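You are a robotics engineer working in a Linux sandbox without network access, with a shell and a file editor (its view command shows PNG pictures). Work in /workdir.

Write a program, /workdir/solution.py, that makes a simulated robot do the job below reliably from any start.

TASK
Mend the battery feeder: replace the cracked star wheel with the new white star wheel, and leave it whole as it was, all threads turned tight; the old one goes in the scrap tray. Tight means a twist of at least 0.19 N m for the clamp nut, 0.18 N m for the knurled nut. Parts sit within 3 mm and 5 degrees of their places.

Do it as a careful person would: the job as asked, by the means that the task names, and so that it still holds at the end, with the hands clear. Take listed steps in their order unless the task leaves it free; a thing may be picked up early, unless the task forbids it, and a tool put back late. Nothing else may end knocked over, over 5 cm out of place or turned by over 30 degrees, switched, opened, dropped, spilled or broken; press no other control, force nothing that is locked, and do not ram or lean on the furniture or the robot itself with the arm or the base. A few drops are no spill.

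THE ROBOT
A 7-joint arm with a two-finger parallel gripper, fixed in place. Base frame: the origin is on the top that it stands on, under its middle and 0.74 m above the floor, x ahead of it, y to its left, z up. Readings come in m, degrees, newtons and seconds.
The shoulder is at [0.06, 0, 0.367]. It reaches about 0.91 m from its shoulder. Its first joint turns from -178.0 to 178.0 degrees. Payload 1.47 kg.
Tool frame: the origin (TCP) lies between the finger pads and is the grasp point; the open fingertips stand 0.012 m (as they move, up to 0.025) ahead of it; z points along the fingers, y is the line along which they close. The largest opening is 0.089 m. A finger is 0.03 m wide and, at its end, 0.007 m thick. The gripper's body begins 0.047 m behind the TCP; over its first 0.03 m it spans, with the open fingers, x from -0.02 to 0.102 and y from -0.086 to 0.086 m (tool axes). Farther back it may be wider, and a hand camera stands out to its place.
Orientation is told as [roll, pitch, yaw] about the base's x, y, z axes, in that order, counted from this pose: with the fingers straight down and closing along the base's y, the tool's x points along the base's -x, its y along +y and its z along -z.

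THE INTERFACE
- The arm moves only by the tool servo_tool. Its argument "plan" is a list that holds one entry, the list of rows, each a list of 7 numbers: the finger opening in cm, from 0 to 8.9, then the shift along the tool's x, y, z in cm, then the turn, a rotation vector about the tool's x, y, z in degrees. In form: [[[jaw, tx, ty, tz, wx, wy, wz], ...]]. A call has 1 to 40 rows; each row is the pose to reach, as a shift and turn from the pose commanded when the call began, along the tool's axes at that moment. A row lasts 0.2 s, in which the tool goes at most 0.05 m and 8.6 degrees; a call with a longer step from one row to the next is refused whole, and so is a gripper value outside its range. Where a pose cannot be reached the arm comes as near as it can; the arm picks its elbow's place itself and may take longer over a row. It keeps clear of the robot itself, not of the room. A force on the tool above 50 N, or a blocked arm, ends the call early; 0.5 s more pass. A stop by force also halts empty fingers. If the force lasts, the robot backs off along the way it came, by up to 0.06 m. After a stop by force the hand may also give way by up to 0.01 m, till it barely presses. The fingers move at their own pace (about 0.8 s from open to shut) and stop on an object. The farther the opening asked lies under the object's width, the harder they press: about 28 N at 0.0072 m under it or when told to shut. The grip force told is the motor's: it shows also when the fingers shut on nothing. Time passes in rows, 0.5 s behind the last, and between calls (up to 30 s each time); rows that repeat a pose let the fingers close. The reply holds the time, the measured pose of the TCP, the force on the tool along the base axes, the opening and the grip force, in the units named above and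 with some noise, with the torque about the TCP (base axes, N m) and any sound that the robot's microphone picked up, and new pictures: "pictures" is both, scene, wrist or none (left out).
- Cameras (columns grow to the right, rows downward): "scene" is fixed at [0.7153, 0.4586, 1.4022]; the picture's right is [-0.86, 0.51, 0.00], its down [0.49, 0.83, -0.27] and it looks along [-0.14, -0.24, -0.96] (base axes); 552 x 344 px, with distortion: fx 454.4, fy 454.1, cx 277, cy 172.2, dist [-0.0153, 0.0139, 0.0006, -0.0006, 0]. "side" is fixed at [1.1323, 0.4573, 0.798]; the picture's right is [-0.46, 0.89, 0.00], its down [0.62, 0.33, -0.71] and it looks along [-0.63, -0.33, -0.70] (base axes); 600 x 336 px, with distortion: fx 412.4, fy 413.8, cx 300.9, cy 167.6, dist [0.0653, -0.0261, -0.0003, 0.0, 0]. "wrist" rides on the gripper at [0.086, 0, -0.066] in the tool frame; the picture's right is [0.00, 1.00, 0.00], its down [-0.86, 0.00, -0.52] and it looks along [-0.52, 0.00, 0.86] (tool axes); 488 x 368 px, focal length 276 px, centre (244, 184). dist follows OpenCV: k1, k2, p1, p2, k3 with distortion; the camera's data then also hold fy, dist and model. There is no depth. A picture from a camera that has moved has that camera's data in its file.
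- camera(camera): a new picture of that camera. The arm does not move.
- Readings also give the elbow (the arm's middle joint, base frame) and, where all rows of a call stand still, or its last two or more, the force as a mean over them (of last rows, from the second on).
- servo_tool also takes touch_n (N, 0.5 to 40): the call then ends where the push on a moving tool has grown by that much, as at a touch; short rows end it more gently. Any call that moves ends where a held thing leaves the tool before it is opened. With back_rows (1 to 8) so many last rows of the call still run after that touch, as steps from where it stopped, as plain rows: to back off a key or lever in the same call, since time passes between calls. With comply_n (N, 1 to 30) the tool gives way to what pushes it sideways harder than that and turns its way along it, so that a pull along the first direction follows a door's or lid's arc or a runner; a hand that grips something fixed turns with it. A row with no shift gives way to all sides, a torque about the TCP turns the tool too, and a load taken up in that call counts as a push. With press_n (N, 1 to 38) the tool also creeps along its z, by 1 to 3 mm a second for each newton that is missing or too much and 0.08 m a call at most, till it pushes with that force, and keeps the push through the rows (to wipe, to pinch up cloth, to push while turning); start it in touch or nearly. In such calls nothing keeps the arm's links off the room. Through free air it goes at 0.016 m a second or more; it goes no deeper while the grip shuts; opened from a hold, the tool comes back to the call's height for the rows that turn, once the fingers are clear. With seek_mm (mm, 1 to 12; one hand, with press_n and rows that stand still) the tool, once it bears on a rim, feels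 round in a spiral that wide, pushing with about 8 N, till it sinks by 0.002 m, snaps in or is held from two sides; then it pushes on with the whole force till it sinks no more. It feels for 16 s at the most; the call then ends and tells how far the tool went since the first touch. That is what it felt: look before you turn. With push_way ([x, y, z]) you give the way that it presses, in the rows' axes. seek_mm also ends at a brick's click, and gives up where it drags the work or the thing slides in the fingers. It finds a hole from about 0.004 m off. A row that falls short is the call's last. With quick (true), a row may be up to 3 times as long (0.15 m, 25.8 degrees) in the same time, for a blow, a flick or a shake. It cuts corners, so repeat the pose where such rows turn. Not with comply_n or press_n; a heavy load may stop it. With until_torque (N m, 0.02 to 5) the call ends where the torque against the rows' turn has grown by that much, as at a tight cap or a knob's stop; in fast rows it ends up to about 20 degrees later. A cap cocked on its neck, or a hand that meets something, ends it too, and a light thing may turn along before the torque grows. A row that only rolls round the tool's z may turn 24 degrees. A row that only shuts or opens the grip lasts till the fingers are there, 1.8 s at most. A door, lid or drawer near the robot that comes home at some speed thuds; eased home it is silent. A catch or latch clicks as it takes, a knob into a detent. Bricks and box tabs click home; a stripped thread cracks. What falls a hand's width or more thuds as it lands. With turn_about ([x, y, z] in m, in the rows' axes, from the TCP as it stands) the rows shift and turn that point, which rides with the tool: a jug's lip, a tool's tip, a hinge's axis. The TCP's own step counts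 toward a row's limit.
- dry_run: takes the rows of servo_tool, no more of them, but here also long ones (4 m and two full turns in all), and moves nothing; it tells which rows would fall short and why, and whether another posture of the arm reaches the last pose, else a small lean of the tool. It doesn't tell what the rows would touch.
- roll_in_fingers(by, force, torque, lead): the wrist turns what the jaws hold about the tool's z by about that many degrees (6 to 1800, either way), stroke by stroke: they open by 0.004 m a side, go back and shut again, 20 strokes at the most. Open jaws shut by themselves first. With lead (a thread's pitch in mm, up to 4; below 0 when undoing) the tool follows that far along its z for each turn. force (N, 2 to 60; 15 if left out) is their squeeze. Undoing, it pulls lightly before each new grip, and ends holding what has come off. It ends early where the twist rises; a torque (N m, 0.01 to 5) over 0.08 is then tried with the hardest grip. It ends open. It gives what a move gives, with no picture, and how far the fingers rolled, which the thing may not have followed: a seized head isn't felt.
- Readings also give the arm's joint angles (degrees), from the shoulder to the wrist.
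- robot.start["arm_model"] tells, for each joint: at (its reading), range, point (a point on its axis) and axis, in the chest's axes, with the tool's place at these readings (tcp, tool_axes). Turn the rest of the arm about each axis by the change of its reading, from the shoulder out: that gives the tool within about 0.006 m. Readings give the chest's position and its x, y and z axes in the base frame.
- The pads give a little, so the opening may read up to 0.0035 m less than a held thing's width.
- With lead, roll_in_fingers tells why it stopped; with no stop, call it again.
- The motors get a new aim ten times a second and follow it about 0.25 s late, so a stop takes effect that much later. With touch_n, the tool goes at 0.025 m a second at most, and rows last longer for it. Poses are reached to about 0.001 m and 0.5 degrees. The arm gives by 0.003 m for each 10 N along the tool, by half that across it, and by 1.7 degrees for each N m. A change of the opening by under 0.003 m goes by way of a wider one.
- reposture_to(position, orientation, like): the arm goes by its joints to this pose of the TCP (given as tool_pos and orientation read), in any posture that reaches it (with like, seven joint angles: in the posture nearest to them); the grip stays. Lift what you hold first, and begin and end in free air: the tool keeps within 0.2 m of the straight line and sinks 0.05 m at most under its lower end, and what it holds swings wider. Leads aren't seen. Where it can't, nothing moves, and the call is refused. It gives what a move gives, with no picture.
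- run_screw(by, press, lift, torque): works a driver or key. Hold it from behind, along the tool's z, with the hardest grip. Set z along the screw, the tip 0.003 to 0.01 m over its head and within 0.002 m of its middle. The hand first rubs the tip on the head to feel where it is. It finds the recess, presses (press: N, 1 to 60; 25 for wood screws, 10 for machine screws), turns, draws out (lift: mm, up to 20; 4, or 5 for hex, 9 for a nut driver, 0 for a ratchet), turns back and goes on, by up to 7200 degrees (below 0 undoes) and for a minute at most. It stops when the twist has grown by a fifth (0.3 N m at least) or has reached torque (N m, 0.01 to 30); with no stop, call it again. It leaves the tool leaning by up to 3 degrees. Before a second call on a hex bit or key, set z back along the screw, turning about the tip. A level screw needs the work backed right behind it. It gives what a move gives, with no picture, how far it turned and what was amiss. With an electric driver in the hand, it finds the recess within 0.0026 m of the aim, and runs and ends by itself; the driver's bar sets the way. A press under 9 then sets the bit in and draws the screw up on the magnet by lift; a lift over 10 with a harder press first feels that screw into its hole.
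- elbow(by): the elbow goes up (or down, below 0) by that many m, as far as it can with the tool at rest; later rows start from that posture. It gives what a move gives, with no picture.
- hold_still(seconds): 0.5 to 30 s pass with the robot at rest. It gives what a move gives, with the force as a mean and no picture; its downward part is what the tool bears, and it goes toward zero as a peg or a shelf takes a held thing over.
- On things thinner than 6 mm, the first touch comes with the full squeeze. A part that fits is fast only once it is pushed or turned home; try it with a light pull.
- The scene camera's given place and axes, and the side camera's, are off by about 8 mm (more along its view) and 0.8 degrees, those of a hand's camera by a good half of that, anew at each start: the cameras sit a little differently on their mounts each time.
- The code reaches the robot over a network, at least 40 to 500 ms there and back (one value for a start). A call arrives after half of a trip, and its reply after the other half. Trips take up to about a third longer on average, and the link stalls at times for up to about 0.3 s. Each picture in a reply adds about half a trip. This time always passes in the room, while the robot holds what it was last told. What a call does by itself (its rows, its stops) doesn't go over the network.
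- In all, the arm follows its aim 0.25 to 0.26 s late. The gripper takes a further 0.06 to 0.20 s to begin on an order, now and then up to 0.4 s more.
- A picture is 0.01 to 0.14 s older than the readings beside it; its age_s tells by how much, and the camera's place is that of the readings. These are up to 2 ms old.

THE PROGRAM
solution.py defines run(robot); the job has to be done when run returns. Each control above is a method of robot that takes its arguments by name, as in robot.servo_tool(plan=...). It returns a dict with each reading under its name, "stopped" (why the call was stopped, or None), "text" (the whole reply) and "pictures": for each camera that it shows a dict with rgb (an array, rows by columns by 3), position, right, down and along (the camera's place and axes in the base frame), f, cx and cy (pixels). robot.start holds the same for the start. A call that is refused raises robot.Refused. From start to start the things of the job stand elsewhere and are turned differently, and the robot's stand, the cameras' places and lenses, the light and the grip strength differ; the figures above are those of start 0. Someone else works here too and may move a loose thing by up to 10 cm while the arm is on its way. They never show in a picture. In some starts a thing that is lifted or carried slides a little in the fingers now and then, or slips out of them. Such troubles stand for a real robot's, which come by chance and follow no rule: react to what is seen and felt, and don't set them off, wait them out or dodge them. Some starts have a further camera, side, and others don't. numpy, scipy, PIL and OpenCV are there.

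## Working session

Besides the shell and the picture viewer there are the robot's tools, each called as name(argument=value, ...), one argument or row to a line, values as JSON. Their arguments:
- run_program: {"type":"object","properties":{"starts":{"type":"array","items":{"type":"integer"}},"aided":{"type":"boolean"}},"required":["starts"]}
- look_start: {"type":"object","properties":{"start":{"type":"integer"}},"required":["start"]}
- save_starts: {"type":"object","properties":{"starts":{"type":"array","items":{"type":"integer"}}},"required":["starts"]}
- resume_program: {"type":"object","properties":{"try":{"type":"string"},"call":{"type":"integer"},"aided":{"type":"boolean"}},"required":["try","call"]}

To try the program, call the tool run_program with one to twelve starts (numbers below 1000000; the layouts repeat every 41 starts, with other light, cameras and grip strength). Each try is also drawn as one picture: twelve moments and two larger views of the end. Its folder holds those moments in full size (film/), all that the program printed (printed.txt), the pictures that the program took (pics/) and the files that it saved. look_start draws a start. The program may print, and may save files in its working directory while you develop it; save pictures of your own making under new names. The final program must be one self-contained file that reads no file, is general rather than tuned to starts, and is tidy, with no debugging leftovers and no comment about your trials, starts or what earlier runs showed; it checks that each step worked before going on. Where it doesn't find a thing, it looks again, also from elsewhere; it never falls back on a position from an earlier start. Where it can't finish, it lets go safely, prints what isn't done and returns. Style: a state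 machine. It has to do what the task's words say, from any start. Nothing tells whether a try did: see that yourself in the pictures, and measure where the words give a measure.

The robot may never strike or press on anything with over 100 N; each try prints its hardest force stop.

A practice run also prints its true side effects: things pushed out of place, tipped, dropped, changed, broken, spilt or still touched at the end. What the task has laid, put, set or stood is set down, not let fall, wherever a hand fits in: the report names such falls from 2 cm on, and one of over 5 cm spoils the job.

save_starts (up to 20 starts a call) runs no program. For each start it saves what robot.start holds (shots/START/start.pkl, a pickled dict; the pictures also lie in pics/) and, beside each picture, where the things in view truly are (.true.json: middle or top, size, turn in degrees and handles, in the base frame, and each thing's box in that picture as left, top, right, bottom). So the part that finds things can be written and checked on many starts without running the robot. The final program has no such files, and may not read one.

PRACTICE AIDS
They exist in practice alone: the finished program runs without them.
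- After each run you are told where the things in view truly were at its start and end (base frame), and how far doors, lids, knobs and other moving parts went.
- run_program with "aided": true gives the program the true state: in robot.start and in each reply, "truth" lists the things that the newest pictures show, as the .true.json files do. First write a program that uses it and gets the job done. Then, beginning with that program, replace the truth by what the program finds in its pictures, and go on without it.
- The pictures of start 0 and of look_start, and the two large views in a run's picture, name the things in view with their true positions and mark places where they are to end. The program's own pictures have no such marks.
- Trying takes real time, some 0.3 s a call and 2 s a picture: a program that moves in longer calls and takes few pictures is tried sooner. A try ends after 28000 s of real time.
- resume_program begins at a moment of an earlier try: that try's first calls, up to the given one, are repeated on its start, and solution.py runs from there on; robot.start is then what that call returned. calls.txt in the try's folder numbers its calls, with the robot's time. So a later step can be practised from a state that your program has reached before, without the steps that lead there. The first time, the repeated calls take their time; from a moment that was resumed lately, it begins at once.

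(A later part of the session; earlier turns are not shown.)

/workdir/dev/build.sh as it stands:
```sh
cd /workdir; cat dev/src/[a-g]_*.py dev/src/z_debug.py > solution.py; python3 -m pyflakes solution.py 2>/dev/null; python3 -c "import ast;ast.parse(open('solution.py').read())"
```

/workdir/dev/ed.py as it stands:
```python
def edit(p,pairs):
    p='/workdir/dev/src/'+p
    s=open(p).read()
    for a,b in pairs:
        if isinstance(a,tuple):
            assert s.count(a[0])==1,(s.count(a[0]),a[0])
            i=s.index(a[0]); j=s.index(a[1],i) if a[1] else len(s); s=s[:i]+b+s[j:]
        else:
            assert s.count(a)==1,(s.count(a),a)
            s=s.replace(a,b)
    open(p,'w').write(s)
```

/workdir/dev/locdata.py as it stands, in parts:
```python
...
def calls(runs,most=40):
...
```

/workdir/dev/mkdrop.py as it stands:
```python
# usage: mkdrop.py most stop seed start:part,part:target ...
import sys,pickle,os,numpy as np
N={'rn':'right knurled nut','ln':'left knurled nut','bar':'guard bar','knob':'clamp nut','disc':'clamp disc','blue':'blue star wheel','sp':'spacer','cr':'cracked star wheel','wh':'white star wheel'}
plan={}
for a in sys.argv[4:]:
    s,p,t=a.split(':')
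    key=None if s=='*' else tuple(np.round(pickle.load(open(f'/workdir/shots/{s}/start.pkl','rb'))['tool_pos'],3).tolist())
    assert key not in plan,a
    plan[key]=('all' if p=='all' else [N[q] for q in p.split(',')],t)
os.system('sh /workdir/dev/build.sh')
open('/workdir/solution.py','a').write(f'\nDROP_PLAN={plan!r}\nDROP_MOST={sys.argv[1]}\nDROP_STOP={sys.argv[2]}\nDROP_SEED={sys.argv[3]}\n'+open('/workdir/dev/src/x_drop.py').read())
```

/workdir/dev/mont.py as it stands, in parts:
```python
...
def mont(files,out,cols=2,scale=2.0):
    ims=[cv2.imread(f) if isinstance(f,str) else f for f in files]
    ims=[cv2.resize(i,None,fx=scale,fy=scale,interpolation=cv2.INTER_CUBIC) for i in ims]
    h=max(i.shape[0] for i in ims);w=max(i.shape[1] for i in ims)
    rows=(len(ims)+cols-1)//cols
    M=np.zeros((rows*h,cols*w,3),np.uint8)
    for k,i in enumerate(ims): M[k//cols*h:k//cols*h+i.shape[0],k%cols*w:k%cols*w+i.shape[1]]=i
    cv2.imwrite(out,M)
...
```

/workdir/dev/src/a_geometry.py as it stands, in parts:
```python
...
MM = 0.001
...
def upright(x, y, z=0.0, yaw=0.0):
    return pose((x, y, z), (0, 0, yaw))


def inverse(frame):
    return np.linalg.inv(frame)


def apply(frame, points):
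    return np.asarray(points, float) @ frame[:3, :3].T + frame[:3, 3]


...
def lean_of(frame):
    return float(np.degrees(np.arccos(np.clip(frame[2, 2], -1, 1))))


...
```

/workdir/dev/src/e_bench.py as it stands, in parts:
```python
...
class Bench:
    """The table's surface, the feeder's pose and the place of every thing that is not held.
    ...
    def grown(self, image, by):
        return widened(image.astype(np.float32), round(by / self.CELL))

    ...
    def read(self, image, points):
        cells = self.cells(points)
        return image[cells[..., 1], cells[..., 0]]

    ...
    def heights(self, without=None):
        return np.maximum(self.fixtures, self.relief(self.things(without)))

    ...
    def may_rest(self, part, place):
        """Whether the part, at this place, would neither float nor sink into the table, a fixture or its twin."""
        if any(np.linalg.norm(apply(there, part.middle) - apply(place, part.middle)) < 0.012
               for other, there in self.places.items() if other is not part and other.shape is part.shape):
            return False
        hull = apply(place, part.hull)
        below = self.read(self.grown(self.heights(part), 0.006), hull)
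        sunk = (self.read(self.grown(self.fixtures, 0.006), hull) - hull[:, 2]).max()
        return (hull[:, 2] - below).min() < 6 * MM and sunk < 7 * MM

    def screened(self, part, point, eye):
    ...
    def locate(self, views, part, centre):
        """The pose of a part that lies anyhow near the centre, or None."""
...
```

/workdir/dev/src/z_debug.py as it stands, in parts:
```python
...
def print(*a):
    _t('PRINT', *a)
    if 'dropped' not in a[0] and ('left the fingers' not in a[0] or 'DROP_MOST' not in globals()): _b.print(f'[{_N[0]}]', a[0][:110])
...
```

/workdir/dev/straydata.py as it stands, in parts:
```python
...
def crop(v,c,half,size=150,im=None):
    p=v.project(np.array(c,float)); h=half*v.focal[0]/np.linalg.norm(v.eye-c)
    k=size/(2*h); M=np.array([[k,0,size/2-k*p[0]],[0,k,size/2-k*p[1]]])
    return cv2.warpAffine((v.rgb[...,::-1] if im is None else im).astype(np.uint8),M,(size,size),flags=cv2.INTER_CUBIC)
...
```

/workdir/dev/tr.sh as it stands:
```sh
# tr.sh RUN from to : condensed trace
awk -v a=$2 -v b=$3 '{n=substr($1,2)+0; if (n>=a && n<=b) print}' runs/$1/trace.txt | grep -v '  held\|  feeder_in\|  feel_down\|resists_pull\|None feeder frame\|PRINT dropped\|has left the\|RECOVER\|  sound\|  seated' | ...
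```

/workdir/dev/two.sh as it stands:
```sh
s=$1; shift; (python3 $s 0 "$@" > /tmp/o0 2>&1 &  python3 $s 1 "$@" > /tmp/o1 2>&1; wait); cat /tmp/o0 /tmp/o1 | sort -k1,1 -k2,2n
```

run_program(
  starts=[10,11,12,2,15,20,23,27,31,36],
  aided=true,
)

```text
start 10: the program ran to its end; ended at 939 s after 406 calls; force stops 0; side effects: none; picture: runs/030_start10/film.png
truly, at the start (base frame, m): star wheel middle [0.28, 0.201, 0.011], turned -152.0 degrees; star wheel middle [0.5, 0.13, 0.069], turned 180.0 degrees; clamp disc middle [0.5, 0.13, 0.085], turned 180.0 degrees; guard bar middle [0.5, 0.13, 0.12], turned 180.0 degrees; clamp nut middle [0.5, 0.13, 0.102], turned 180.0 degrees; knurled nut middle [0.602, 0.13, 0.134], turned -180.0 degrees; knurled nut middle [0.398, 0.13, 0.134], turned 180.0 degrees; cracked star wheel middle [0.5, 0.13, 0.031], turned 180.0 degrees; scrap tray top [0.79, 0.05, 0.004], turned -180.0 degrees; leaflet middle [0.387, -0.166, 0.133], turned -170.0 degrees
truly, at the end (base frame, m): star wheel middle [0.28, 0.201, 0.011], turned -152.0 degrees; spacer ring middle [0.634, 0.001, 0.008], turned 111.0 degrees; star wheel middle [0.686, 0.272, 0.011], turned 165.0 degrees; clamp disc middle [0.462, 0.0, 0.005], turned 164.0 degrees; guard bar middle [0.47, 0.279, 0.005], turned -180.0 degrees; clamp nut middle [0.381, -0.001, 0.011], turned -104.0 degrees; knurled nut middle [0.544, 0.003, 0.01], turned -92.0 degrees; knurled nut middle [0.327, 0.063, 0.01], turned 48.0 degrees; cracked star wheel middle [0.5, 0.13, 0.031], turned 180.0 degrees; scrap tray top [0.79, 0.05, 0.004], turned -180.0 degrees; scrap tray middle [0.79, 0.05, 0.018], turned -180.0 degrees; leaflet middle [0.387,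 -0.166, 0.133], turned -170.0 degrees
[352] Trouble: the cracked star wheel is not to be seen.
[401] Trouble: the cracked star wheel is not to be seen.
[406] Not done: the cracked star wheel is not in the scrap tray; the white star wheel is not in place; the spacer is

start 11: the program ran to its end; ended at 1062 s after 543 calls; force stops 0; side effects: none; picture: runs/030_start11/film.png
truly, at the start (base frame, m): star wheel middle [0.174, 0.335, 0.011], turned -1.0 degrees; star wheel middle [0.4, 0.23, 0.069], turned 180.0 degrees; clamp disc middle [0.4, 0.23, 0.085], turned 180.0 degrees; guard bar middle [0.4, 0.23, 0.12], turned 180.0 degrees; knurled nut middle [0.502, 0.23, 0.134], turned -180.0 degrees; knurled nut middle [0.298, 0.23, 0.134], turned 180.0 degrees; cracked star wheel middle [0.4, 0.23, 0.031], turned 180.0 degrees; scrap tray top [0.69, 0.15, 0.004], turned -180.0 degrees; leaflet middle [0.504, -0.082, 0.133], turned -179.0 degrees
truly, at the end (base frame, m): star wheel middle [0.174, 0.335, 0.011], turned -1.0 degrees; star wheel middle [0.4, 0.23, 0.069], turned 92.0 degrees; clamp disc middle [0.394, 0.115, 0.005], turned 150.0 degrees; guard bar middle [0.4, 0.372, 0.005], turned 180.0 degrees; clamp nut middle [0.478, 0.102, 0.011], turned 9.0 degrees; knurled nut middle [0.542, 0.111, 0.01], turned -65.0 degrees; knurled nut middle [0.2, 0.228, 0.01], turned -91.0 degrees; cracked star wheel middle [0.4, 0.23, 0.031], turned 180.0 degrees; scrap tray top [0.69, 0.15, 0.004], turned -180.0 degrees; scrap tray middle [0.69, 0.15, 0.018], turned -180.0 degrees; leaflet middle [0.504, -0.082, 0.133], turned -179.0 degrees
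[241] Trouble: the blue star wheel is not to be seen.
[245] Trouble: the spacer is not where it was.
[440] Trouble: the spacer is not to be seen.
[446] Trouble: the cracked star wheel is not where it was.
[490] Trouble: the cracked star wheel is not to be seen.
[538] Trouble: the cracked star wheel is not to be seen.
[543] Not done: the cracked star wheel is not in the scrap tray; the white star wheel is not in place; the spacer is

start 12: the program ran to its end; ended at 994 s after 526 calls; force stops 0; side effects: none; picture: runs/030_start12/film.png
truly, at the start (base frame, m): star wheel middle [0.307, 0.362, 0.011], turned 135.0 degrees; star wheel middle [0.55, 0.28, 0.069], turned 180.0 degrees; clamp disc middle [0.55, 0.28, 0.085], turned 180.0 degrees; guard bar middle [0.55, 0.28, 0.12], turned 180.0 degrees; knurled nut middle [0.652, 0.28, 0.134], turned 180.0 degrees; knurled nut middle [0.448, 0.28, 0.134], turned 180.0 degrees; cracked star wheel middle [0.55, 0.28, 0.031], turned 180.0 degrees; scrap tray top [0.84, 0.2, 0.004], turned 180.0 degrees; leaflet middle [0.406, 0.027, 0.133], turned -165.0 degrees
truly, at the end (base frame, m): star wheel middle [0.307, 0.362, 0.011], turned 135.0 degrees; star wheel middle [0.55, 0.28, 0.069], turned -180.0 degrees; clamp disc middle [0.664, 0.151, 0.005], turned -145.0 degrees; guard bar middle [0.549, 0.419, 0.005], turned -179.0 degrees; clamp nut middle [0.386, 0.44, 0.011], turned -106.0 degrees; knurled nut middle [0.712, 0.196, 0.01], turned -140.0 degrees; knurled nut middle [0.195, 0.343, 0.01], turned -3.0 degrees; cracked star wheel middle [0.55, 0.28, 0.031], turned 180.0 degrees; scrap tray top [0.84, 0.2, 0.004], turned 180.0 degrees; leaflet middle [0.406, 0.027,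 0.133], turned -165.0 degrees
[272] Trouble: the blue star wheel is not to be seen.
[277] Trouble: the spacer is not where it was.
[399] Trouble: the spacer is not to be seen.
[407] Trouble: the cracked star wheel is not where it was.
[466] Trouble: the cracked star wheel is not to be seen.
[521] Trouble: the cracked star wheel is not to be seen.
[526] Not done: the cracked star wheel is not in the scrap tray; the white star wheel is not in place; the spacer is

start 2: the program ran to its end; ended at 622 s after 324 calls; force stops 0; side effects: none; picture: runs/030_start2/film.png
truly, at the start (base frame, m): star wheel middle [0.242, 0.177, 0.011], turned -168.0 degrees; star wheel middle [0.55, 0.28, 0.069], turned 180.0 degrees; clamp disc middle [0.55, 0.28, 0.085], turned 180.0 degrees; guard bar middle [0.55, 0.28, 0.12], turned 180.0 degrees; knurled nut middle [0.652, 0.28, 0.134], turned 180.0 degrees; knurled nut middle [0.448, 0.28, 0.134], turned 180.0 degrees; cracked star wheel middle [0.55, 0.28, 0.031], turned 180.0 degrees; scrap tray top [0.84, 0.2, 0.004], turned 180.0 degrees; leaflet middle [0.437, -0.038, 0.133], turned 177.0 degrees
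truly, at the end (base frame, m): star wheel middle [0.242, 0.177, 0.011], turned -168.0 degrees; spacer ring middle [0.465, 0.152, 0.008], turned 165.0 degrees; star wheel middle [0.322, 0.322, 0.011], turned -165.0 degrees; clamp disc middle [0.471, 0.076, 0.005], turned -6.0 degrees; guard bar middle [0.547, 0.421, 0.005], turned -180.0 degrees; clamp nut middle [0.628, 0.15, 0.011], turned -150.0 degrees; knurled nut middle [0.691, 0.162, 0.01], turned -66.0 degrees; knurled nut middle [0.375, 0.214, 0.01], turned 10.0 degrees; cracked star wheel middle [0.843, 0.2, 0.015], turned 150.0 degrees; scrap tray top [0.84, 0.2, 0.004], turned 180.0 degrees; scrap tray middle [0.84, 0.2, 0.018], turned 180.0 degrees; leaflet middle [0.437, -0.04, 0.133], turned 177.0 degrees
[214] Trouble: the clamp disc is not to be seen.
[319] Trouble: the clamp disc is not to be seen.
[324] Not done: the white star wheel is not in place; the spacer is not in place; the blue star wheel is not in plac

start 15: the program ran to its end; ended at 1008 s after 523 calls; force stops 0; side effects: feeder guard on the floor; picture: runs/030_start15/film.png
truly, at the start (base frame, m): star wheel middle [0.284, 0.12, 0.011], turned -51.0 degrees; star wheel middle [0.55, 0.18, 0.069], turned 180.0 degrees; clamp disc middle [0.55, 0.18, 0.085], turned 180.0 degrees; guard bar middle [0.55, 0.18, 0.12], turned 180.0 degrees; clamp nut middle [0.55, 0.18, 0.102], turned 180.0 degrees; knurled nut middle [0.652, 0.18, 0.134], turned 180.0 degrees; knurled nut middle [0.448, 0.18, 0.134], turned 180.0 degrees; cracked star wheel middle [0.55, 0.18, 0.031], turned 180.0 degrees; scrap tray top [0.84, 0.1, 0.004], turned 180.0 degrees
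truly, at the end (base frame, m): star wheel middle [0.55, 0.18, 0.031], turned -90.0 degrees; star wheel middle [0.55, 0.18, 0.069], turned -180.0 degrees; clamp disc middle [0.55, 0.18, 0.085], turned 179.0 degrees; guard bar middle [0.296, 0.575, -0.735], turned -8.0 degrees; clamp nut middle [0.55, 0.18, 0.102], turned 59.0 degrees; knurled nut middle [0.692, 0.061, 0.01], turned -59.0 degrees; knurled nut middle [0.395, 0.06, 0.01], turned -20.0 degrees; cracked star wheel middle [0.845, 0.098, 0.015], turned 163.0 degrees; scrap tray top [0.84, 0.1, 0.004], turned 180.0 degrees; leaflet middle [0.521, -0.144, 0.133], turned -174.0 degrees
[481] Trouble: the guard bar is not to be seen.
[518] Trouble: the guard bar is not to be seen.
[523] Not done: the guard bar is not in place; the left knurled nut is not in place; the right knurled nut is not in

start 20: the program ran to its end; ended at 1138 s after 620 calls; force stops 0; side effects: none; picture: runs/030_start20/film.png
truly, at the start (base frame, m): star wheel middle [0.213, 0.062, 0.011], turned -14.0 degrees; star wheel middle [0.45, 0.13, 0.069], turned 180.0 degrees; clamp disc middle [0.45, 0.13, 0.085], turned 180.0 degrees; guard bar middle [0.45, 0.13, 0.12], turned 180.0 degrees; knurled nut middle [0.552, 0.13, 0.134], turned 180.0 degrees; knurled nut middle [0.348, 0.13, 0.134], turned 180.0 degrees; cracked star wheel middle [0.45, 0.13, 0.031], turned 180.0 degrees; scrap tray top [0.74, 0.05, 0.004], turned 180.0 degrees
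truly, at the end (base frame, m): star wheel middle [0.213, 0.062, 0.011], turned -14.0 degrees; star wheel middle [0.45, 0.13, 0.069], turned 180.0 degrees; clamp disc middle [0.518, -0.049, 0.005], turned -104.0 degrees; guard bar middle [0.449, 0.27, 0.005], turned -180.0 degrees; clamp nut middle [0.267, 0.19, 0.011], turned 40.0 degrees; knurled nut middle [0.619, 0.271, 0.01], turned -28.0 degrees; knurled nut middle [0.601, 0.019, 0.01], turned -45.0 degrees; cracked star wheel middle [0.45, 0.13, 0.031], turned 180.0 degrees; scrap tray top [0.74, 0.05, 0.004], turned 180.0 degrees; leaflet middle [0.45, -0.216, 0.133], turned -178.0 degrees
[257] Trouble: the fingers did not get the clamp disc.
[327] Trouble: the blue star wheel is not to be seen.
[332] Trouble: the spacer is not where it was.
[507] Trouble: the spacer is not to be seen.
[514] Trouble: the cracked star wheel is not where it was.
[560] Trouble: the cracked star wheel is not to be seen.
[615] Trouble: the cracked star wheel is not to be seen.
[620] Not done: the cracked star wheel is not in the scrap tray; the white star wheel is not in place; the spacer is

start 23: the program ran to its end; ended at 738 s after 389 calls; force stops 0; side effects: none; picture: runs/030_start23/film.png
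truly, at the start (base frame, m): star wheel middle [0.026, 0.36, 0.011], turned -90.0 degrees; star wheel middle [0.226, 0.481, 0.069], turned -135.0 degrees; clamp disc middle [0.226, 0.481, 0.085], turned -135.0 degrees; guard bar middle [0.226, 0.481, 0.12], turned -135.0 degrees; clamp nut middle [0.226, 0.481, 0.102], turned -135.0 degrees; knurled nut middle [0.298, 0.553, 0.134], turned -135.0 degrees; knurled nut middle [0.154, 0.409, 0.134], turned -135.0 degrees; cracked star wheel middle [0.226, 0.481, 0.031], turned -135.0 degrees; scrap tray top [0.488, 0.63, 0.004], turned -135.0 degrees
truly, at the end (base frame, m): star wheel middle [0.026, 0.36, 0.011], turned -90.0 degrees; spacer ring middle [-0.06, 0.433, 0.008], turned -105.0 degrees; star wheel middle [0.22, 0.686, 0.011], turned -135.0 degrees; clamp disc middle [0.131, 0.306, 0.005], turned -135.0 degrees; guard bar middle [0.062, 0.543, 0.005], turned -135.0 degrees; clamp nut middle [0.411, 0.494, 0.011], turned -78.0 degrees; knurled nut middle [0.321, 0.65, 0.01], turned -9.0 degrees; knurled nut middle [0.368, 0.451, 0.01], turned 66.0 degrees; cracked star wheel middle [0.226, 0.481, 0.031], turned -135.0 degrees; scrap tray top [0.488, 0.63, 0.004], turned -135.0 degrees; leaflet middle [0.37, 0.271, 0.133], turned -139.0 degrees; scrap tray middle [0.488, 0.63, 0.018], turned -135.0 degrees
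[335] Trouble: the cracked star wheel is not to be seen.
[384] Trouble: the cracked star wheel is not to be seen.
[389] Not done: the cracked star wheel is not in the scrap tray; the white star wheel is not in place; the spacer is

start 27: the program ran to its end; ended at 746 s after 350 calls; force stops 0; side effects: none; picture: runs/030_start27/film.png
truly, at the start (base frame, m): star wheel middle [0.162, 0.299, 0.011], turned -109.0 degrees; star wheel middle [0.297, 0.481, 0.069], turned -135.0 degrees; clamp disc middle [0.297, 0.481, 0.085], turned -135.0 degrees; guard bar middle [0.297, 0.481, 0.12], turned -135.0 degrees; knurled nut middle [0.369, 0.553, 0.134], turned -135.0 degrees; knurled nut middle [0.225, 0.409, 0.134], turned -135.0 degrees; cracked star wheel middle [0.297, 0.481, 0.031], turned -135.0 degrees; scrap tray top [0.558, 0.63, 0.004], turned -135.0 degrees
truly, at the end (base frame, m): star wheel middle [0.162, 0.299, 0.011], turned -109.0 degrees; spacer ring middle [0.146, 0.514, 0.008], turned -124.0 degrees; star wheel middle [0.054, 0.426, 0.011], turned -15.0 degrees; clamp disc middle [0.203, 0.573, 0.005], turned -123.0 degrees; guard bar middle [0.375, 0.362, 0.005], turned -135.0 degrees; clamp nut middle [0.258, 0.63, 0.011], turned -74.0 degrees; knurled nut middle [0.482, 0.497, 0.01], turned -13.0 degrees; knurled nut middle [0.26, 0.236, 0.01], turned 4.0 degrees; cracked star wheel middle [0.297, 0.481, 0.031], turned -135.0 degrees; scrap tray top [0.558, 0.63, 0.004], turned -135.0 degrees; leaflet middle [0.563, 0.266, 0.133], turned -147.0 degrees
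[295] Trouble: the cracked star wheel is not to be seen.
[345] Trouble: the cracked star wheel is not to be seen.
[350] Not done: the cracked star wheel is not in the scrap tray; the white star wheel is not in place; the spacer is

start 31: the program ran to its end; ended at 1050 s after 451 calls; force stops 0; side effects: feeder worn was dropped, not set down; picture: runs/030_start31/film.png
truly, at the start (base frame, m): star wheel middle [0.082, 0.356, 0.011], turned -124.0 degrees; star wheel middle [0.261, 0.516, 0.069], turned -135.0 degrees; clamp disc middle [0.261, 0.516, 0.085], turned -135.0 degrees; guard bar middle [0.261, 0.516, 0.12], turned -135.0 degrees; clamp nut middle [0.261, 0.516, 0.102], turned -135.0 degrees; knurled nut middle [0.334, 0.588, 0.134], turned -135.0 degrees; knurled nut middle [0.189, 0.444, 0.134], turned -135.0 degrees; cracked star wheel middle [0.261, 0.516, 0.031], turned -135.0 degrees; scrap tray top [0.523, 0.665, 0.004], turned -135.0 degrees
truly, at the end (base frame, m): star wheel middle [0.082, 0.356, 0.011], turned -124.0 degrees; spacer ring middle [0.058, 0.474, 0.008], turned -122.0 degrees; star wheel middle [0.351, 0.372, 0.011], turned -150.0 degrees; clamp disc middle [0.293, 0.264, 0.005], turned -179.0 degrees; guard bar middle [0.16, 0.616, 0.005], turned -135.0 degrees; clamp nut middle [0.235, 0.321, 0.011], turned -94.0 degrees; knurled nut middle [0.447, 0.532, 0.01], turned -9.0 degrees; knurled nut middle [0.178, 0.291, 0.01], turned -4.0 degrees; cracked star wheel middle [0.426, 0.453, 0.011], turned -72.0 degrees; scrap tray top [0.523, 0.665, 0.004], turned -135.0 degrees; leaflet middle [0.475, 0.235, 0.133], turned -130.0 degrees; scrap tray middle [0.523, 0.665, 0.018], turned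 -135.0 degrees
[215] Trouble: the clamp disc is not to be seen.
[322] Trouble: the fingers did not get the cracked star wheel.
[338] Trouble: the fingers did not get the cracked star wheel.
[356] Trouble: the fingers did not get the cracked star wheel.
[374] Trouble: the fingers did not get the cracked star wheel.
[392] Trouble: the fingers did not get the cracked star wheel.
[410] Trouble: the fingers did not get the cracked star wheel.
[428] Trouble: the fingers did not get the cracked star wheel.
[446] Trouble: the fingers did not get the cracked star wheel.
[451] Not done: the cracked star wheel is not in the scrap tray; the white star wheel is not in place; the spacer is

start 36: the program ran to its end; ended at 1030 s after 552 calls; force stops 0; side effects: none; picture: runs/030_start36/film.png
truly, at the start (base frame, m): star wheel middle [0.534, -0.662, 0.011], turned -19.0 degrees; star wheel middle [0.332, -0.446, 0.069], turned -45.0 degrees; clamp disc middle [0.332, -0.446, 0.085], turned -45.0 degrees; guard bar middle [0.332, -0.446, 0.12], turned -45.0 degrees; knurled nut middle [0.26, -0.373, 0.134], turned -45.0 degrees; knurled nut middle [0.404, -0.518, 0.134], turned -45.0 degrees; cracked star wheel middle [0.332, -0.446, 0.031], turned -45.0 degrees; scrap tray top [0.184, -0.184, 0.004], turned -45.0 degrees; leaflet middle [0.659, -0.3, 0.133], turned -41.0 degrees; scrap tray middle [0.184, -0.184, 0.018], turned -45.0 degrees
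truly, at the end (base frame, m): star wheel middle [0.534, -0.662, 0.011], turned -19.0 degrees; star wheel middle [0.332, -0.446, 0.069], turned -135.0 degrees; clamp disc middle [0.432, -0.349, 0.005], turned -33.0 degrees; guard bar middle [0.236, -0.548, 0.005], turned -45.0 degrees; clamp nut middle [0.368, -0.299, 0.011], turned 14.0 degrees; knurled nut middle [0.344, -0.235, 0.01], turned 131.0 degrees; knurled nut middle [0.497, -0.529, 0.01], turned 94.0 degrees; cracked star wheel middle [0.332, -0.446, 0.031], turned -45.0 degrees; scrap tray top [0.184, -0.184, 0.004], turned -45.0 degrees; scrap tray middle [0.184, -0.184, 0.018], turned -45.0 degrees; leaflet middle [0.659, -0.3, 0.133], turned -41.0 degrees
[252] Trouble: the blue star wheel is not to be seen.
[256] Trouble: the spacer is not where it was.
[449] Trouble: the spacer is not to be seen.
[456] Trouble: the cracked star wheel is not where it was.
[500] Trouble: the cracked star wheel is not to be seen.
[547] Trouble: the cracked star wheel is not to be seen.
[552] Not done: the cracked star wheel is not in the scrap tray; the white star wheel is not in place; the spacer is
```

```bash
cd /workdir && for s in 10 11 12 20 23 27 36 2 31; do echo "== $s"; grep -a -A4 "DROPPED" runs/030_start$s/trace.txt | grep -a "DROPPED\|locate" | sed 's/ [0-9]*s\]/]/; s/ star wheel//; s/\.[0-9]\([],]\)/\1/g' | cut -c1-140; done; grep -n "screened" dev/src/*.py | cut -c1-150
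```

```text
== 10
[178] DROPPED clamp disc at [0, 0, 131] y164.8 l179.8
[186]   locate clamp disc near [501, 130, 85] [500, 129, 80] y-0.0 l0.3 feeder frame [0, 0, 80] y179.8 l0.3 sup 0.87
[218] DROPPED blue at [-119, -74, 194] y-90.1 l179.8
[228]   locate blue near [648, 236, 11] [645, 236, 10] y36.2 l9.3 feeder frame [-144, -106, 10] y-144.0 l9.3 sup 0.82
[258] DROPPED spacer at [-43, 37, 143] y-136.9 l179.7
[270]   locate spacer near [537, 106, 35] [533, 107, 27] y-0.0 l0.5 feeder frame [-32, 23, 27] y179.8 l0.5 sup 0.86
[304] DROPPED cracked at [2, 0, 132] y-150.3 l168.4
[312]   locate cracked near [501, 130, 31] None feeder frame None sup 0.79
== 11
[167] DROPPED clamp disc at [8, 127, 141] y-95.3 l179.6
[177]   locate clamp disc near [394, 113, 5] [395, 114, -0] y0.0 l1.1 feeder frame [5, 115, -0] y-179.9 l1.1 sup 0.95
[190] DROPPED blue at [-0, 1, 191] y-75.0 l179.9
[198]   locate blue near [400, 230, 69] None feeder frame None sup 0.90
== 12
[169] DROPPED clamp disc at [-41, 39, 141] y151.9 l179.7
[179]   locate clamp disc near [576, 244, 70] [577, 252, 66] y0.0 l2.2 feeder frame [-28, 26, 66] y-180.0 l2.2 sup 0.88
[208] DROPPED blue at [1, -0, 112] y179.7 l179.6
[216]   locate blue near [549, 280, 69] None feeder frame None sup 0.85
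== 20
[52] DROPPED right knurled nut at [174, -133, 68] y-51.0 l179.6
[62]   locate right knurled nut near [267, 240, 9] [271, 253, 13] y-37.5 l89.6 feeder frame [178, -124, 13] y142.5 l89.6 sup 0.81
[216] DROPPED clamp disc at [-51, 65, 141] y-109.5 l179.8
[231]   locate clamp disc near [504, 66, 17] [506, 70, 13] y0.0 l0.5 feeder frame [-56, 58, 13] y-180.0 l0.5 sup 0.90
[271] DROPPED blue at [-0, 0, 118] y134.9 l179.7
[279]   locate blue near [450, 129, 69] None feeder frame None sup 0.88
== 23
[53] DROPPED right knurled nut at [59, 31, 183] y-2.7 l178.9
[65]   locate right knurled nut near [70, 612, 9] None feeder frame None sup 0.19
[198] DROPPED clamp nut at [-141, 119, 69] y145.8 l179.8
[214]   locate clamp nut near [411, 491, 11] [411, 493, 0] y42.0 l0.5 feeder frame [-139, 121, 0] y177.1 l0.5 sup 0.91
[288] DROPPED cracked at [3, 1, 113] y-150.4 l158.0
[296]   locate cracked near [226, 480, 31] None feeder frame None sup 0.85
== 27
[186] DROPPED blue at [71, -54, 189] y141.4 l179.9
[197]   locate blue near [191, 502, 11] [191, 500, 16] y19.3 l15.2 feeder frame [60, -88, 16] y154.3 l15.2 sup 0.80
[249] DROPPED cracked at [-2, -5, 129] y74.9 l148.2
[257]   locate cracked near [297, 481, 31] None feeder frame None sup 0.86
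== 36
[165] DROPPED clamp disc at [0, -0, 122] y-74.9 l179.7
[173]   locate clamp disc near [333, -446, 85] [332, -445, 80] y-0.0 l0.7 feeder frame [-0, -0, 80] y44.9 l0.7 sup 0.93
[204] DROPPED blue at [0, -0, 173] y14.6 l179.6
[212]   locate blue near [333, -446, 69] None feeder frame None sup 0.89
== 2
== 31
[165] DROPPED clamp disc at [-36, 63, 140] y131.3 l179.9
[182]   locate clamp disc near [326, 504, 17] None feeder frame None sup 0.52
[268] DROPPED cracked at [-1, 2, 206] y-44.9 l148.1
[276]   locate cracked near [262, 517, 31] None feeder frame None sup 0.34
dev/src/e_bench.py:115:    def screened(self, part, point, eye):
dev/src/f_job.py:363:            screened = self.bench.screened(part, np.r_[centre, level], apply(tool, CAMERA)) if part else 0
dev/src/f_job.py:364:            if screened < 0.7 and self.bench.effort(tool, WIDEST, maps) < 2 and all(wrist != other[1] for other in poses):
dev/src/f_job.py:365:                poses.append((off + 80 * screened + abs(wrist - wrist_angle(self.arm.tool)) / 15, wrist, tool))
```

```bash
cd /workdir && cat > dev/evalloc2.py <<'E'
# replay the locate calls of some runs that gave nothing though the part was there
import sys; sys.path.insert(0,'/workdir/dev')
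from locdata import *
runs=[r for p in sys.argv[2:] for r in rec.runs(p) if os.path.exists(f'/workdir/runs/{r}/log.pkl')][int(sys.argv[1])::2]
_mr=Bench.may_rest; why=[]
def mr(s,*a): r=_mr(s,*a); why.append(bool(r)); return r
Bench.may_rest=mr
for s in calls(runs,7):
    if not s['was'].startswith('None') or s['truth'] is None: continue
    B,part=s['bench'],s['part']; B.places[part]=upright(*s['c'][:2]); why.clear()
    P=B.locate(s['views'],part,s['c']); t=s['truth']
    print(s['run'],s['N'],part.name[:10],'truth',t['centre'],t['tilt'],'may_rest',why,None if P is None else (np.round((apply(P,part.middle)-t['centre'])*1000).tolist(),round(lean_of(P))),flush=True)
E
sh dev/two.sh dev/evalloc2.py 030 | cut -c1-170
```

```text
030_start10 312 cracked st truth [0.5, 0.13, 0.031] 0 may_rest [False, False, False, False, False, False, False, False] None
030_start10 359 cracked st truth [0.5, 0.13, 0.031] 0 may_rest [False, False, False, False, False, False, False, False] None
030_start11 198 blue star  truth [0.4, 0.23, 0.069] 0 may_rest [False, False, False, False, False, False, False, False] None
030_start12 216 blue star  truth [0.55, 0.28, 0.069] 0 may_rest [False, False, False, False, False, False, False, False] None
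030_start2 177 clamp disc truth [0.471, 0.076, 0.005] 180 may_rest [False, False, False, False, False, False, False, False] None
030_start2 290 clamp disc truth [0.471, 0.076, 0.005] 180 may_rest [False, False, False, False, False, False, False, False] None
030_start20 279 blue star  truth [0.45, 0.13, 0.069] 0 may_rest [False, False, False, False, False, False, False, False] None
030_start23 296 cracked st truth [0.226, 0.481, 0.031] 0 may_rest [False, False, False, False, False, False, False, False] None
030_start27 257 cracked st truth [0.297, 0.481, 0.031] 0 may_rest [False, False, False, False, False, False, False, False] None
030_start27 303 cracked st truth [0.297, 0.481, 0.031] 0 may_rest [False, False, False, False, False, False, False, False] None
030_start31 182 clamp disc truth [0.316, 0.504, 0.033] 180 may_rest [] None
030_start31 205 clamp disc truth [0.316, 0.504, 0.033] 180 may_rest [] None
030_start36 212 blue star  truth [0.332, -0.446, 0.069] 0 may_rest [False, False, False, False, False, False, False, False] None
```

```bash
cd /workdir && sh dev/tr.sh 030_start2 150 216 | tail -12; sh dev/tr.sh 030_start31 160 340 | grep -v "spot\|PICK_UP\|PUT_DOWN"; sh dev/tr.sh 030_start20 216 270; sh dev/tr.sh 030_start15 425 482 | tail
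```

```text
[152]   spot clamp nut [628, 149, 0] y30.6 l0.0 sup 0.82
[152] PICK_UP clamp disc table
[160] PUT_DOWN clamp disc table
[164] SEARCH clamp disc table
[214] PRINT Trouble: the clamp disc is not to be seen.
[215] PICK_UP blue  table
[165] DROPPED clamp disc at [-36, 63, 140] y131.3 l179.9
[167] SEARCH clamp disc table
[215] PRINT Trouble: the clamp disc is not to be seen.
[268] DROPPED cracked  at [-1, 2, 206] y-44.9 l148.1
[270] SEARCH cracked  tray
[284]   locate cracked  [426, 453, 14] y18.4 l0.2 feeder frame [-71, 161, 14] y153.4 l0.2 sup 0.73
[284]   TRUTH [([0.426, 0.453, 0.011], 180)]
[284] SEARCH cracked  tray
[294]   locate clamp disc [334, 472, 9] y3.7 l28.6 feeder frame [-19, 82, 9] y138.7 l28.6 sup 0.90
[294]   TRUTH [([0.335, 0.471, 0.014], 30)]
[294] RETRIEVE clamp disc table
[314] RETRIEVE cracked  tray
[322] PRINT Trouble: the fingers did not get the cracked .
[324] SEARCH cracked  tray
[330]   locate cracked  [426, 453, 14] y18.4 l0.1 feeder frame [-71, 161, 14] y153.4 l0.1 sup 0.73
[330]   TRUTH [([0.426, 0.453, 0.011], 180)]
[332] RETRIEVE cracked  tray
[338] PRINT Trouble: the fingers did not get the cracked .
[340] SEARCH cracked  tray
[216] DROPPED clamp disc at [-51, 65, 141] y-109.5 l179.8
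[218] SEARCH clamp disc table
[231]   locate clamp disc [506, 70, 13] y0.0 l0.5 feeder frame [-56, 58, 13] y-180.0 l0.5 sup 0.90
[231]   TRUTH [([0.506, 0.071, 0.019], 180)]
[231] RETRIEVE clamp disc table
[231] DRAG clamp disc table
[231]   plan_drag [-56, 58, 47] y135.0 l180.0 way [-21.  21.   0.]
[237] SEARCH clamp disc table
[249]   locate clamp disc [526, 47, 10] y0.3 l28.6 feeder frame [-76, 81, 10] y-179.7 l28.6 sup 0.90
[249]   TRUTH [([0.527, 0.045, 0.014], 151)]
[249] RETRIEVE clamp disc table
[257] PRINT Trouble: the fingers did not get the clamp disc.
[259] PICK_UP blue  table
[429]   twists [0.01, 0.03, 0.21, 0.29, 0.26, 0.37, -0.02, 0.02, 0.02] grip 0.1
[429] PICK_UP guard bar seat
[432]   spot guard bar [556, 321, 0] y0.0 l0.0 sup 0.92
[439] FIT guard bar seat
[443] DROPPED guard bar at [-7, -65, 179] y179.7 l171.8
[445] SEARCH guard bar seat
[481] PRINT Trouble: the guard bar is not to be seen.
[482] SEARCH guard bar seat
```

```bash
cd /workdir && cat > /tmp/t.py <<'E'
import sys; sys.path.insert(0,'/workdir/dev')
from locdata import *
S=calls(['030_start2'],1)+[s for s in calls(['030_start31'],3) if s['N']==182]; ims=[]
s=S[0]; B=s['bench']; Fi=inverse(B.feeder); p=apply(Fi,s['truth']['centre']); print(p)
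print([round(float(B.read(B.fixtures,apply(B.feeder,(p[0],y,0))))*1000) for y in np.arange(.18,.27,.006)])
for s in S: ims+=[crop(v,s['truth']['centre'],0.07,220) for v in s['views']]; print(s['c'],s['truth']['centre'])
mont(ims,'v/m.png',6,1.0)
E
python3 /tmp/t.py; grep -a -n "" runs/030_start2/trace.txt | sed -n '/PUT_DOWN clamp disc/,+6p' | cut -c1-160 | head -8
```

```text
[0.07878114 0.20396152 0.005     ]
[0, 0, 0, 0, 0, 0, 0, 0, 6, 18, 30, 42, 54, 66, 78, 90]
[0.469 0.076 0.005] [0.471, 0.076, 0.005]
[0.326 0.504 0.017] [0.316, 0.504, 0.033]
45:[160 349s] PUT_DOWN clamp disc table
46:[162 352s]   sound: ['heard: thud']
47:[162 352s] PRINT Trouble: the clamp disc has left the fingers.
48:[162 352s] RECOVER clamp disc table
49:[164 355s] SEARCH clamp disc table
50:[177 374s]   locate clamp disc near [469.0, 76.0, 5.0] None feeder frame None sup 0.87
51:[189 391s]   locate clamp disc near [547.0, 142.0, 5.0] None feeder frame None sup 0.62
```

View /workdir/v/m.png

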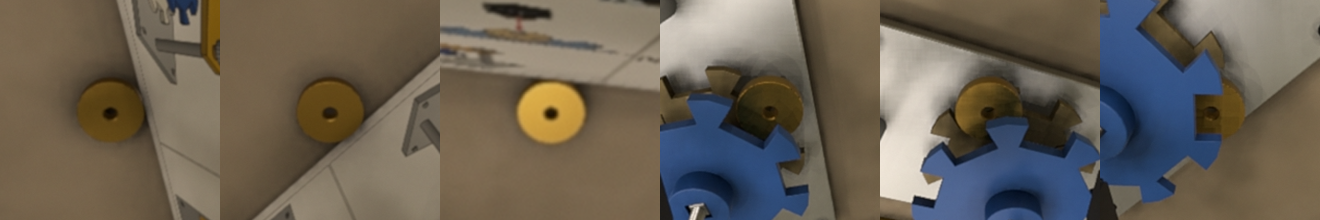

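```bash
cd /workdir && python3 - <<'E'
import sys; sys.path.insert(0,'dev')
from ed import edit
edit('e_bench.py',[('''        hull = apply(place, part.hull)
        below = self.read(self.grown(self.heights(part), 0.006), hull)
        sunk = (self.read(self.grown(self.fixtures, 0.006), hull) - hull[:, 2]).max()
        return (hull[:, 2] - below).min() < 6 * MM and sunk < 7 * MM
''','''        body = apply(place, np.vstack([part.hull * (share, share, 1) for share in (1, 0.6, 0.3)]))
        floats = (body[:, 2] - self.read(self.grown(self.heights(part), 0.006), body)).min()
        sinks = (self.read(self.fixtures, body) - body[:, 2]).max()
        return floats < 6 * MM and sinks < 0.02
''')])
E
cat > dev/evalloc2.py <<'E'
# replay the locate calls of some runs against the truth
import sys; sys.path.insert(0,'/workdir/dev')
from locdata import *
runs=[r for p in sys.argv[2:] for r in rec.runs(p) if os.path.exists(f'/workdir/runs/{r}/log.pkl')][int(sys.argv[1])::2]
for run in runs:
  for s in calls([run],9):
    B,part=s['bench'],s['part']; B.places[part]=upright(*s['c'][:2])
    P=B.locate(s['views'],part,s['c']); t=s['truth']
    if t is None: kind='empty' if P is None else 'FALSE'
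    elif P is None: kind='MISS'
    else: kind='good' if np.linalg.norm(apply(P,part.middle)-t['centre'])<0.006 else 'OFF'
    print(kind,s['run'],s['N'],part.name[:10],t and (t['centre'],t['tilt']),None if P is None else (np.round(apply(P,part.middle),3).tolist(),round(lean_of(P))),'was',s['was'][:4],flush=True)
E
timeout 570 sh dev/two.sh dev/evalloc2.py 030 > /tmp/ev.txt; cut -d' ' -f1 /tmp/ev.txt | uniq -c; grep -v "^good\|^empty" /tmp/ev.txt | cut -c1-150
```

```text
      1 FALSE
      2 MISS
      5 OFF
     37 empty
     31 good
FALSE 030_start12 242 blue star  None ([0.55, 0.28, 0.069], 0) was None
MISS 030_start31 182 clamp disc ([0.316, 0.504, 0.033], 180) None was None
MISS 030_start31 205 clamp disc ([0.316, 0.504, 0.033], 180) None was None
OFF 030_start31 284 cracked st ([0.426, 0.453, 0.011], 180) ([0.427, 0.453, 0.026], 0) was [426
OFF 030_start31 330 cracked st ([0.426, 0.453, 0.011], 180) ([0.427, 0.453, 0.026], 0) was [426
OFF 030_start31 346 cracked st ([0.426, 0.453, 0.011], 180) ([0.427, 0.453, 0.025], 0) was [426
OFF 030_start31 364 cracked st ([0.426, 0.453, 0.011], 180) ([0.427, 0.453, 0.025], 0) was [426
OFF 030_start31 382 cracked st ([0.426, 0.453, 0.011], 180) ([0.427, 0.453, 0.026], 0) was [426
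```

```bash
cd /workdir && python3 dev/mkdrop.py 4 0 1 '*:all:table,seat' '10:disc,blue,sp,cr:table' '11:disc,blue,sp,cr:table' '12:disc,blue,sp,cr:table' && python3 -c "
import importlib.util,os; os.chdir('/tmp'); s=importlib.util.spec_from_file_location('s','/workdir/solution.py'); m=importlib.util.module_from_spec(s); s.loader.exec_module(m); print('ok')" && grep -c "floats < 6" solution.py; (nohup sh dev/two.sh dev/evalloc2.py 023 028 > /tmp/ev2.txt 2>&1 &)
```

```text
ok
1
```

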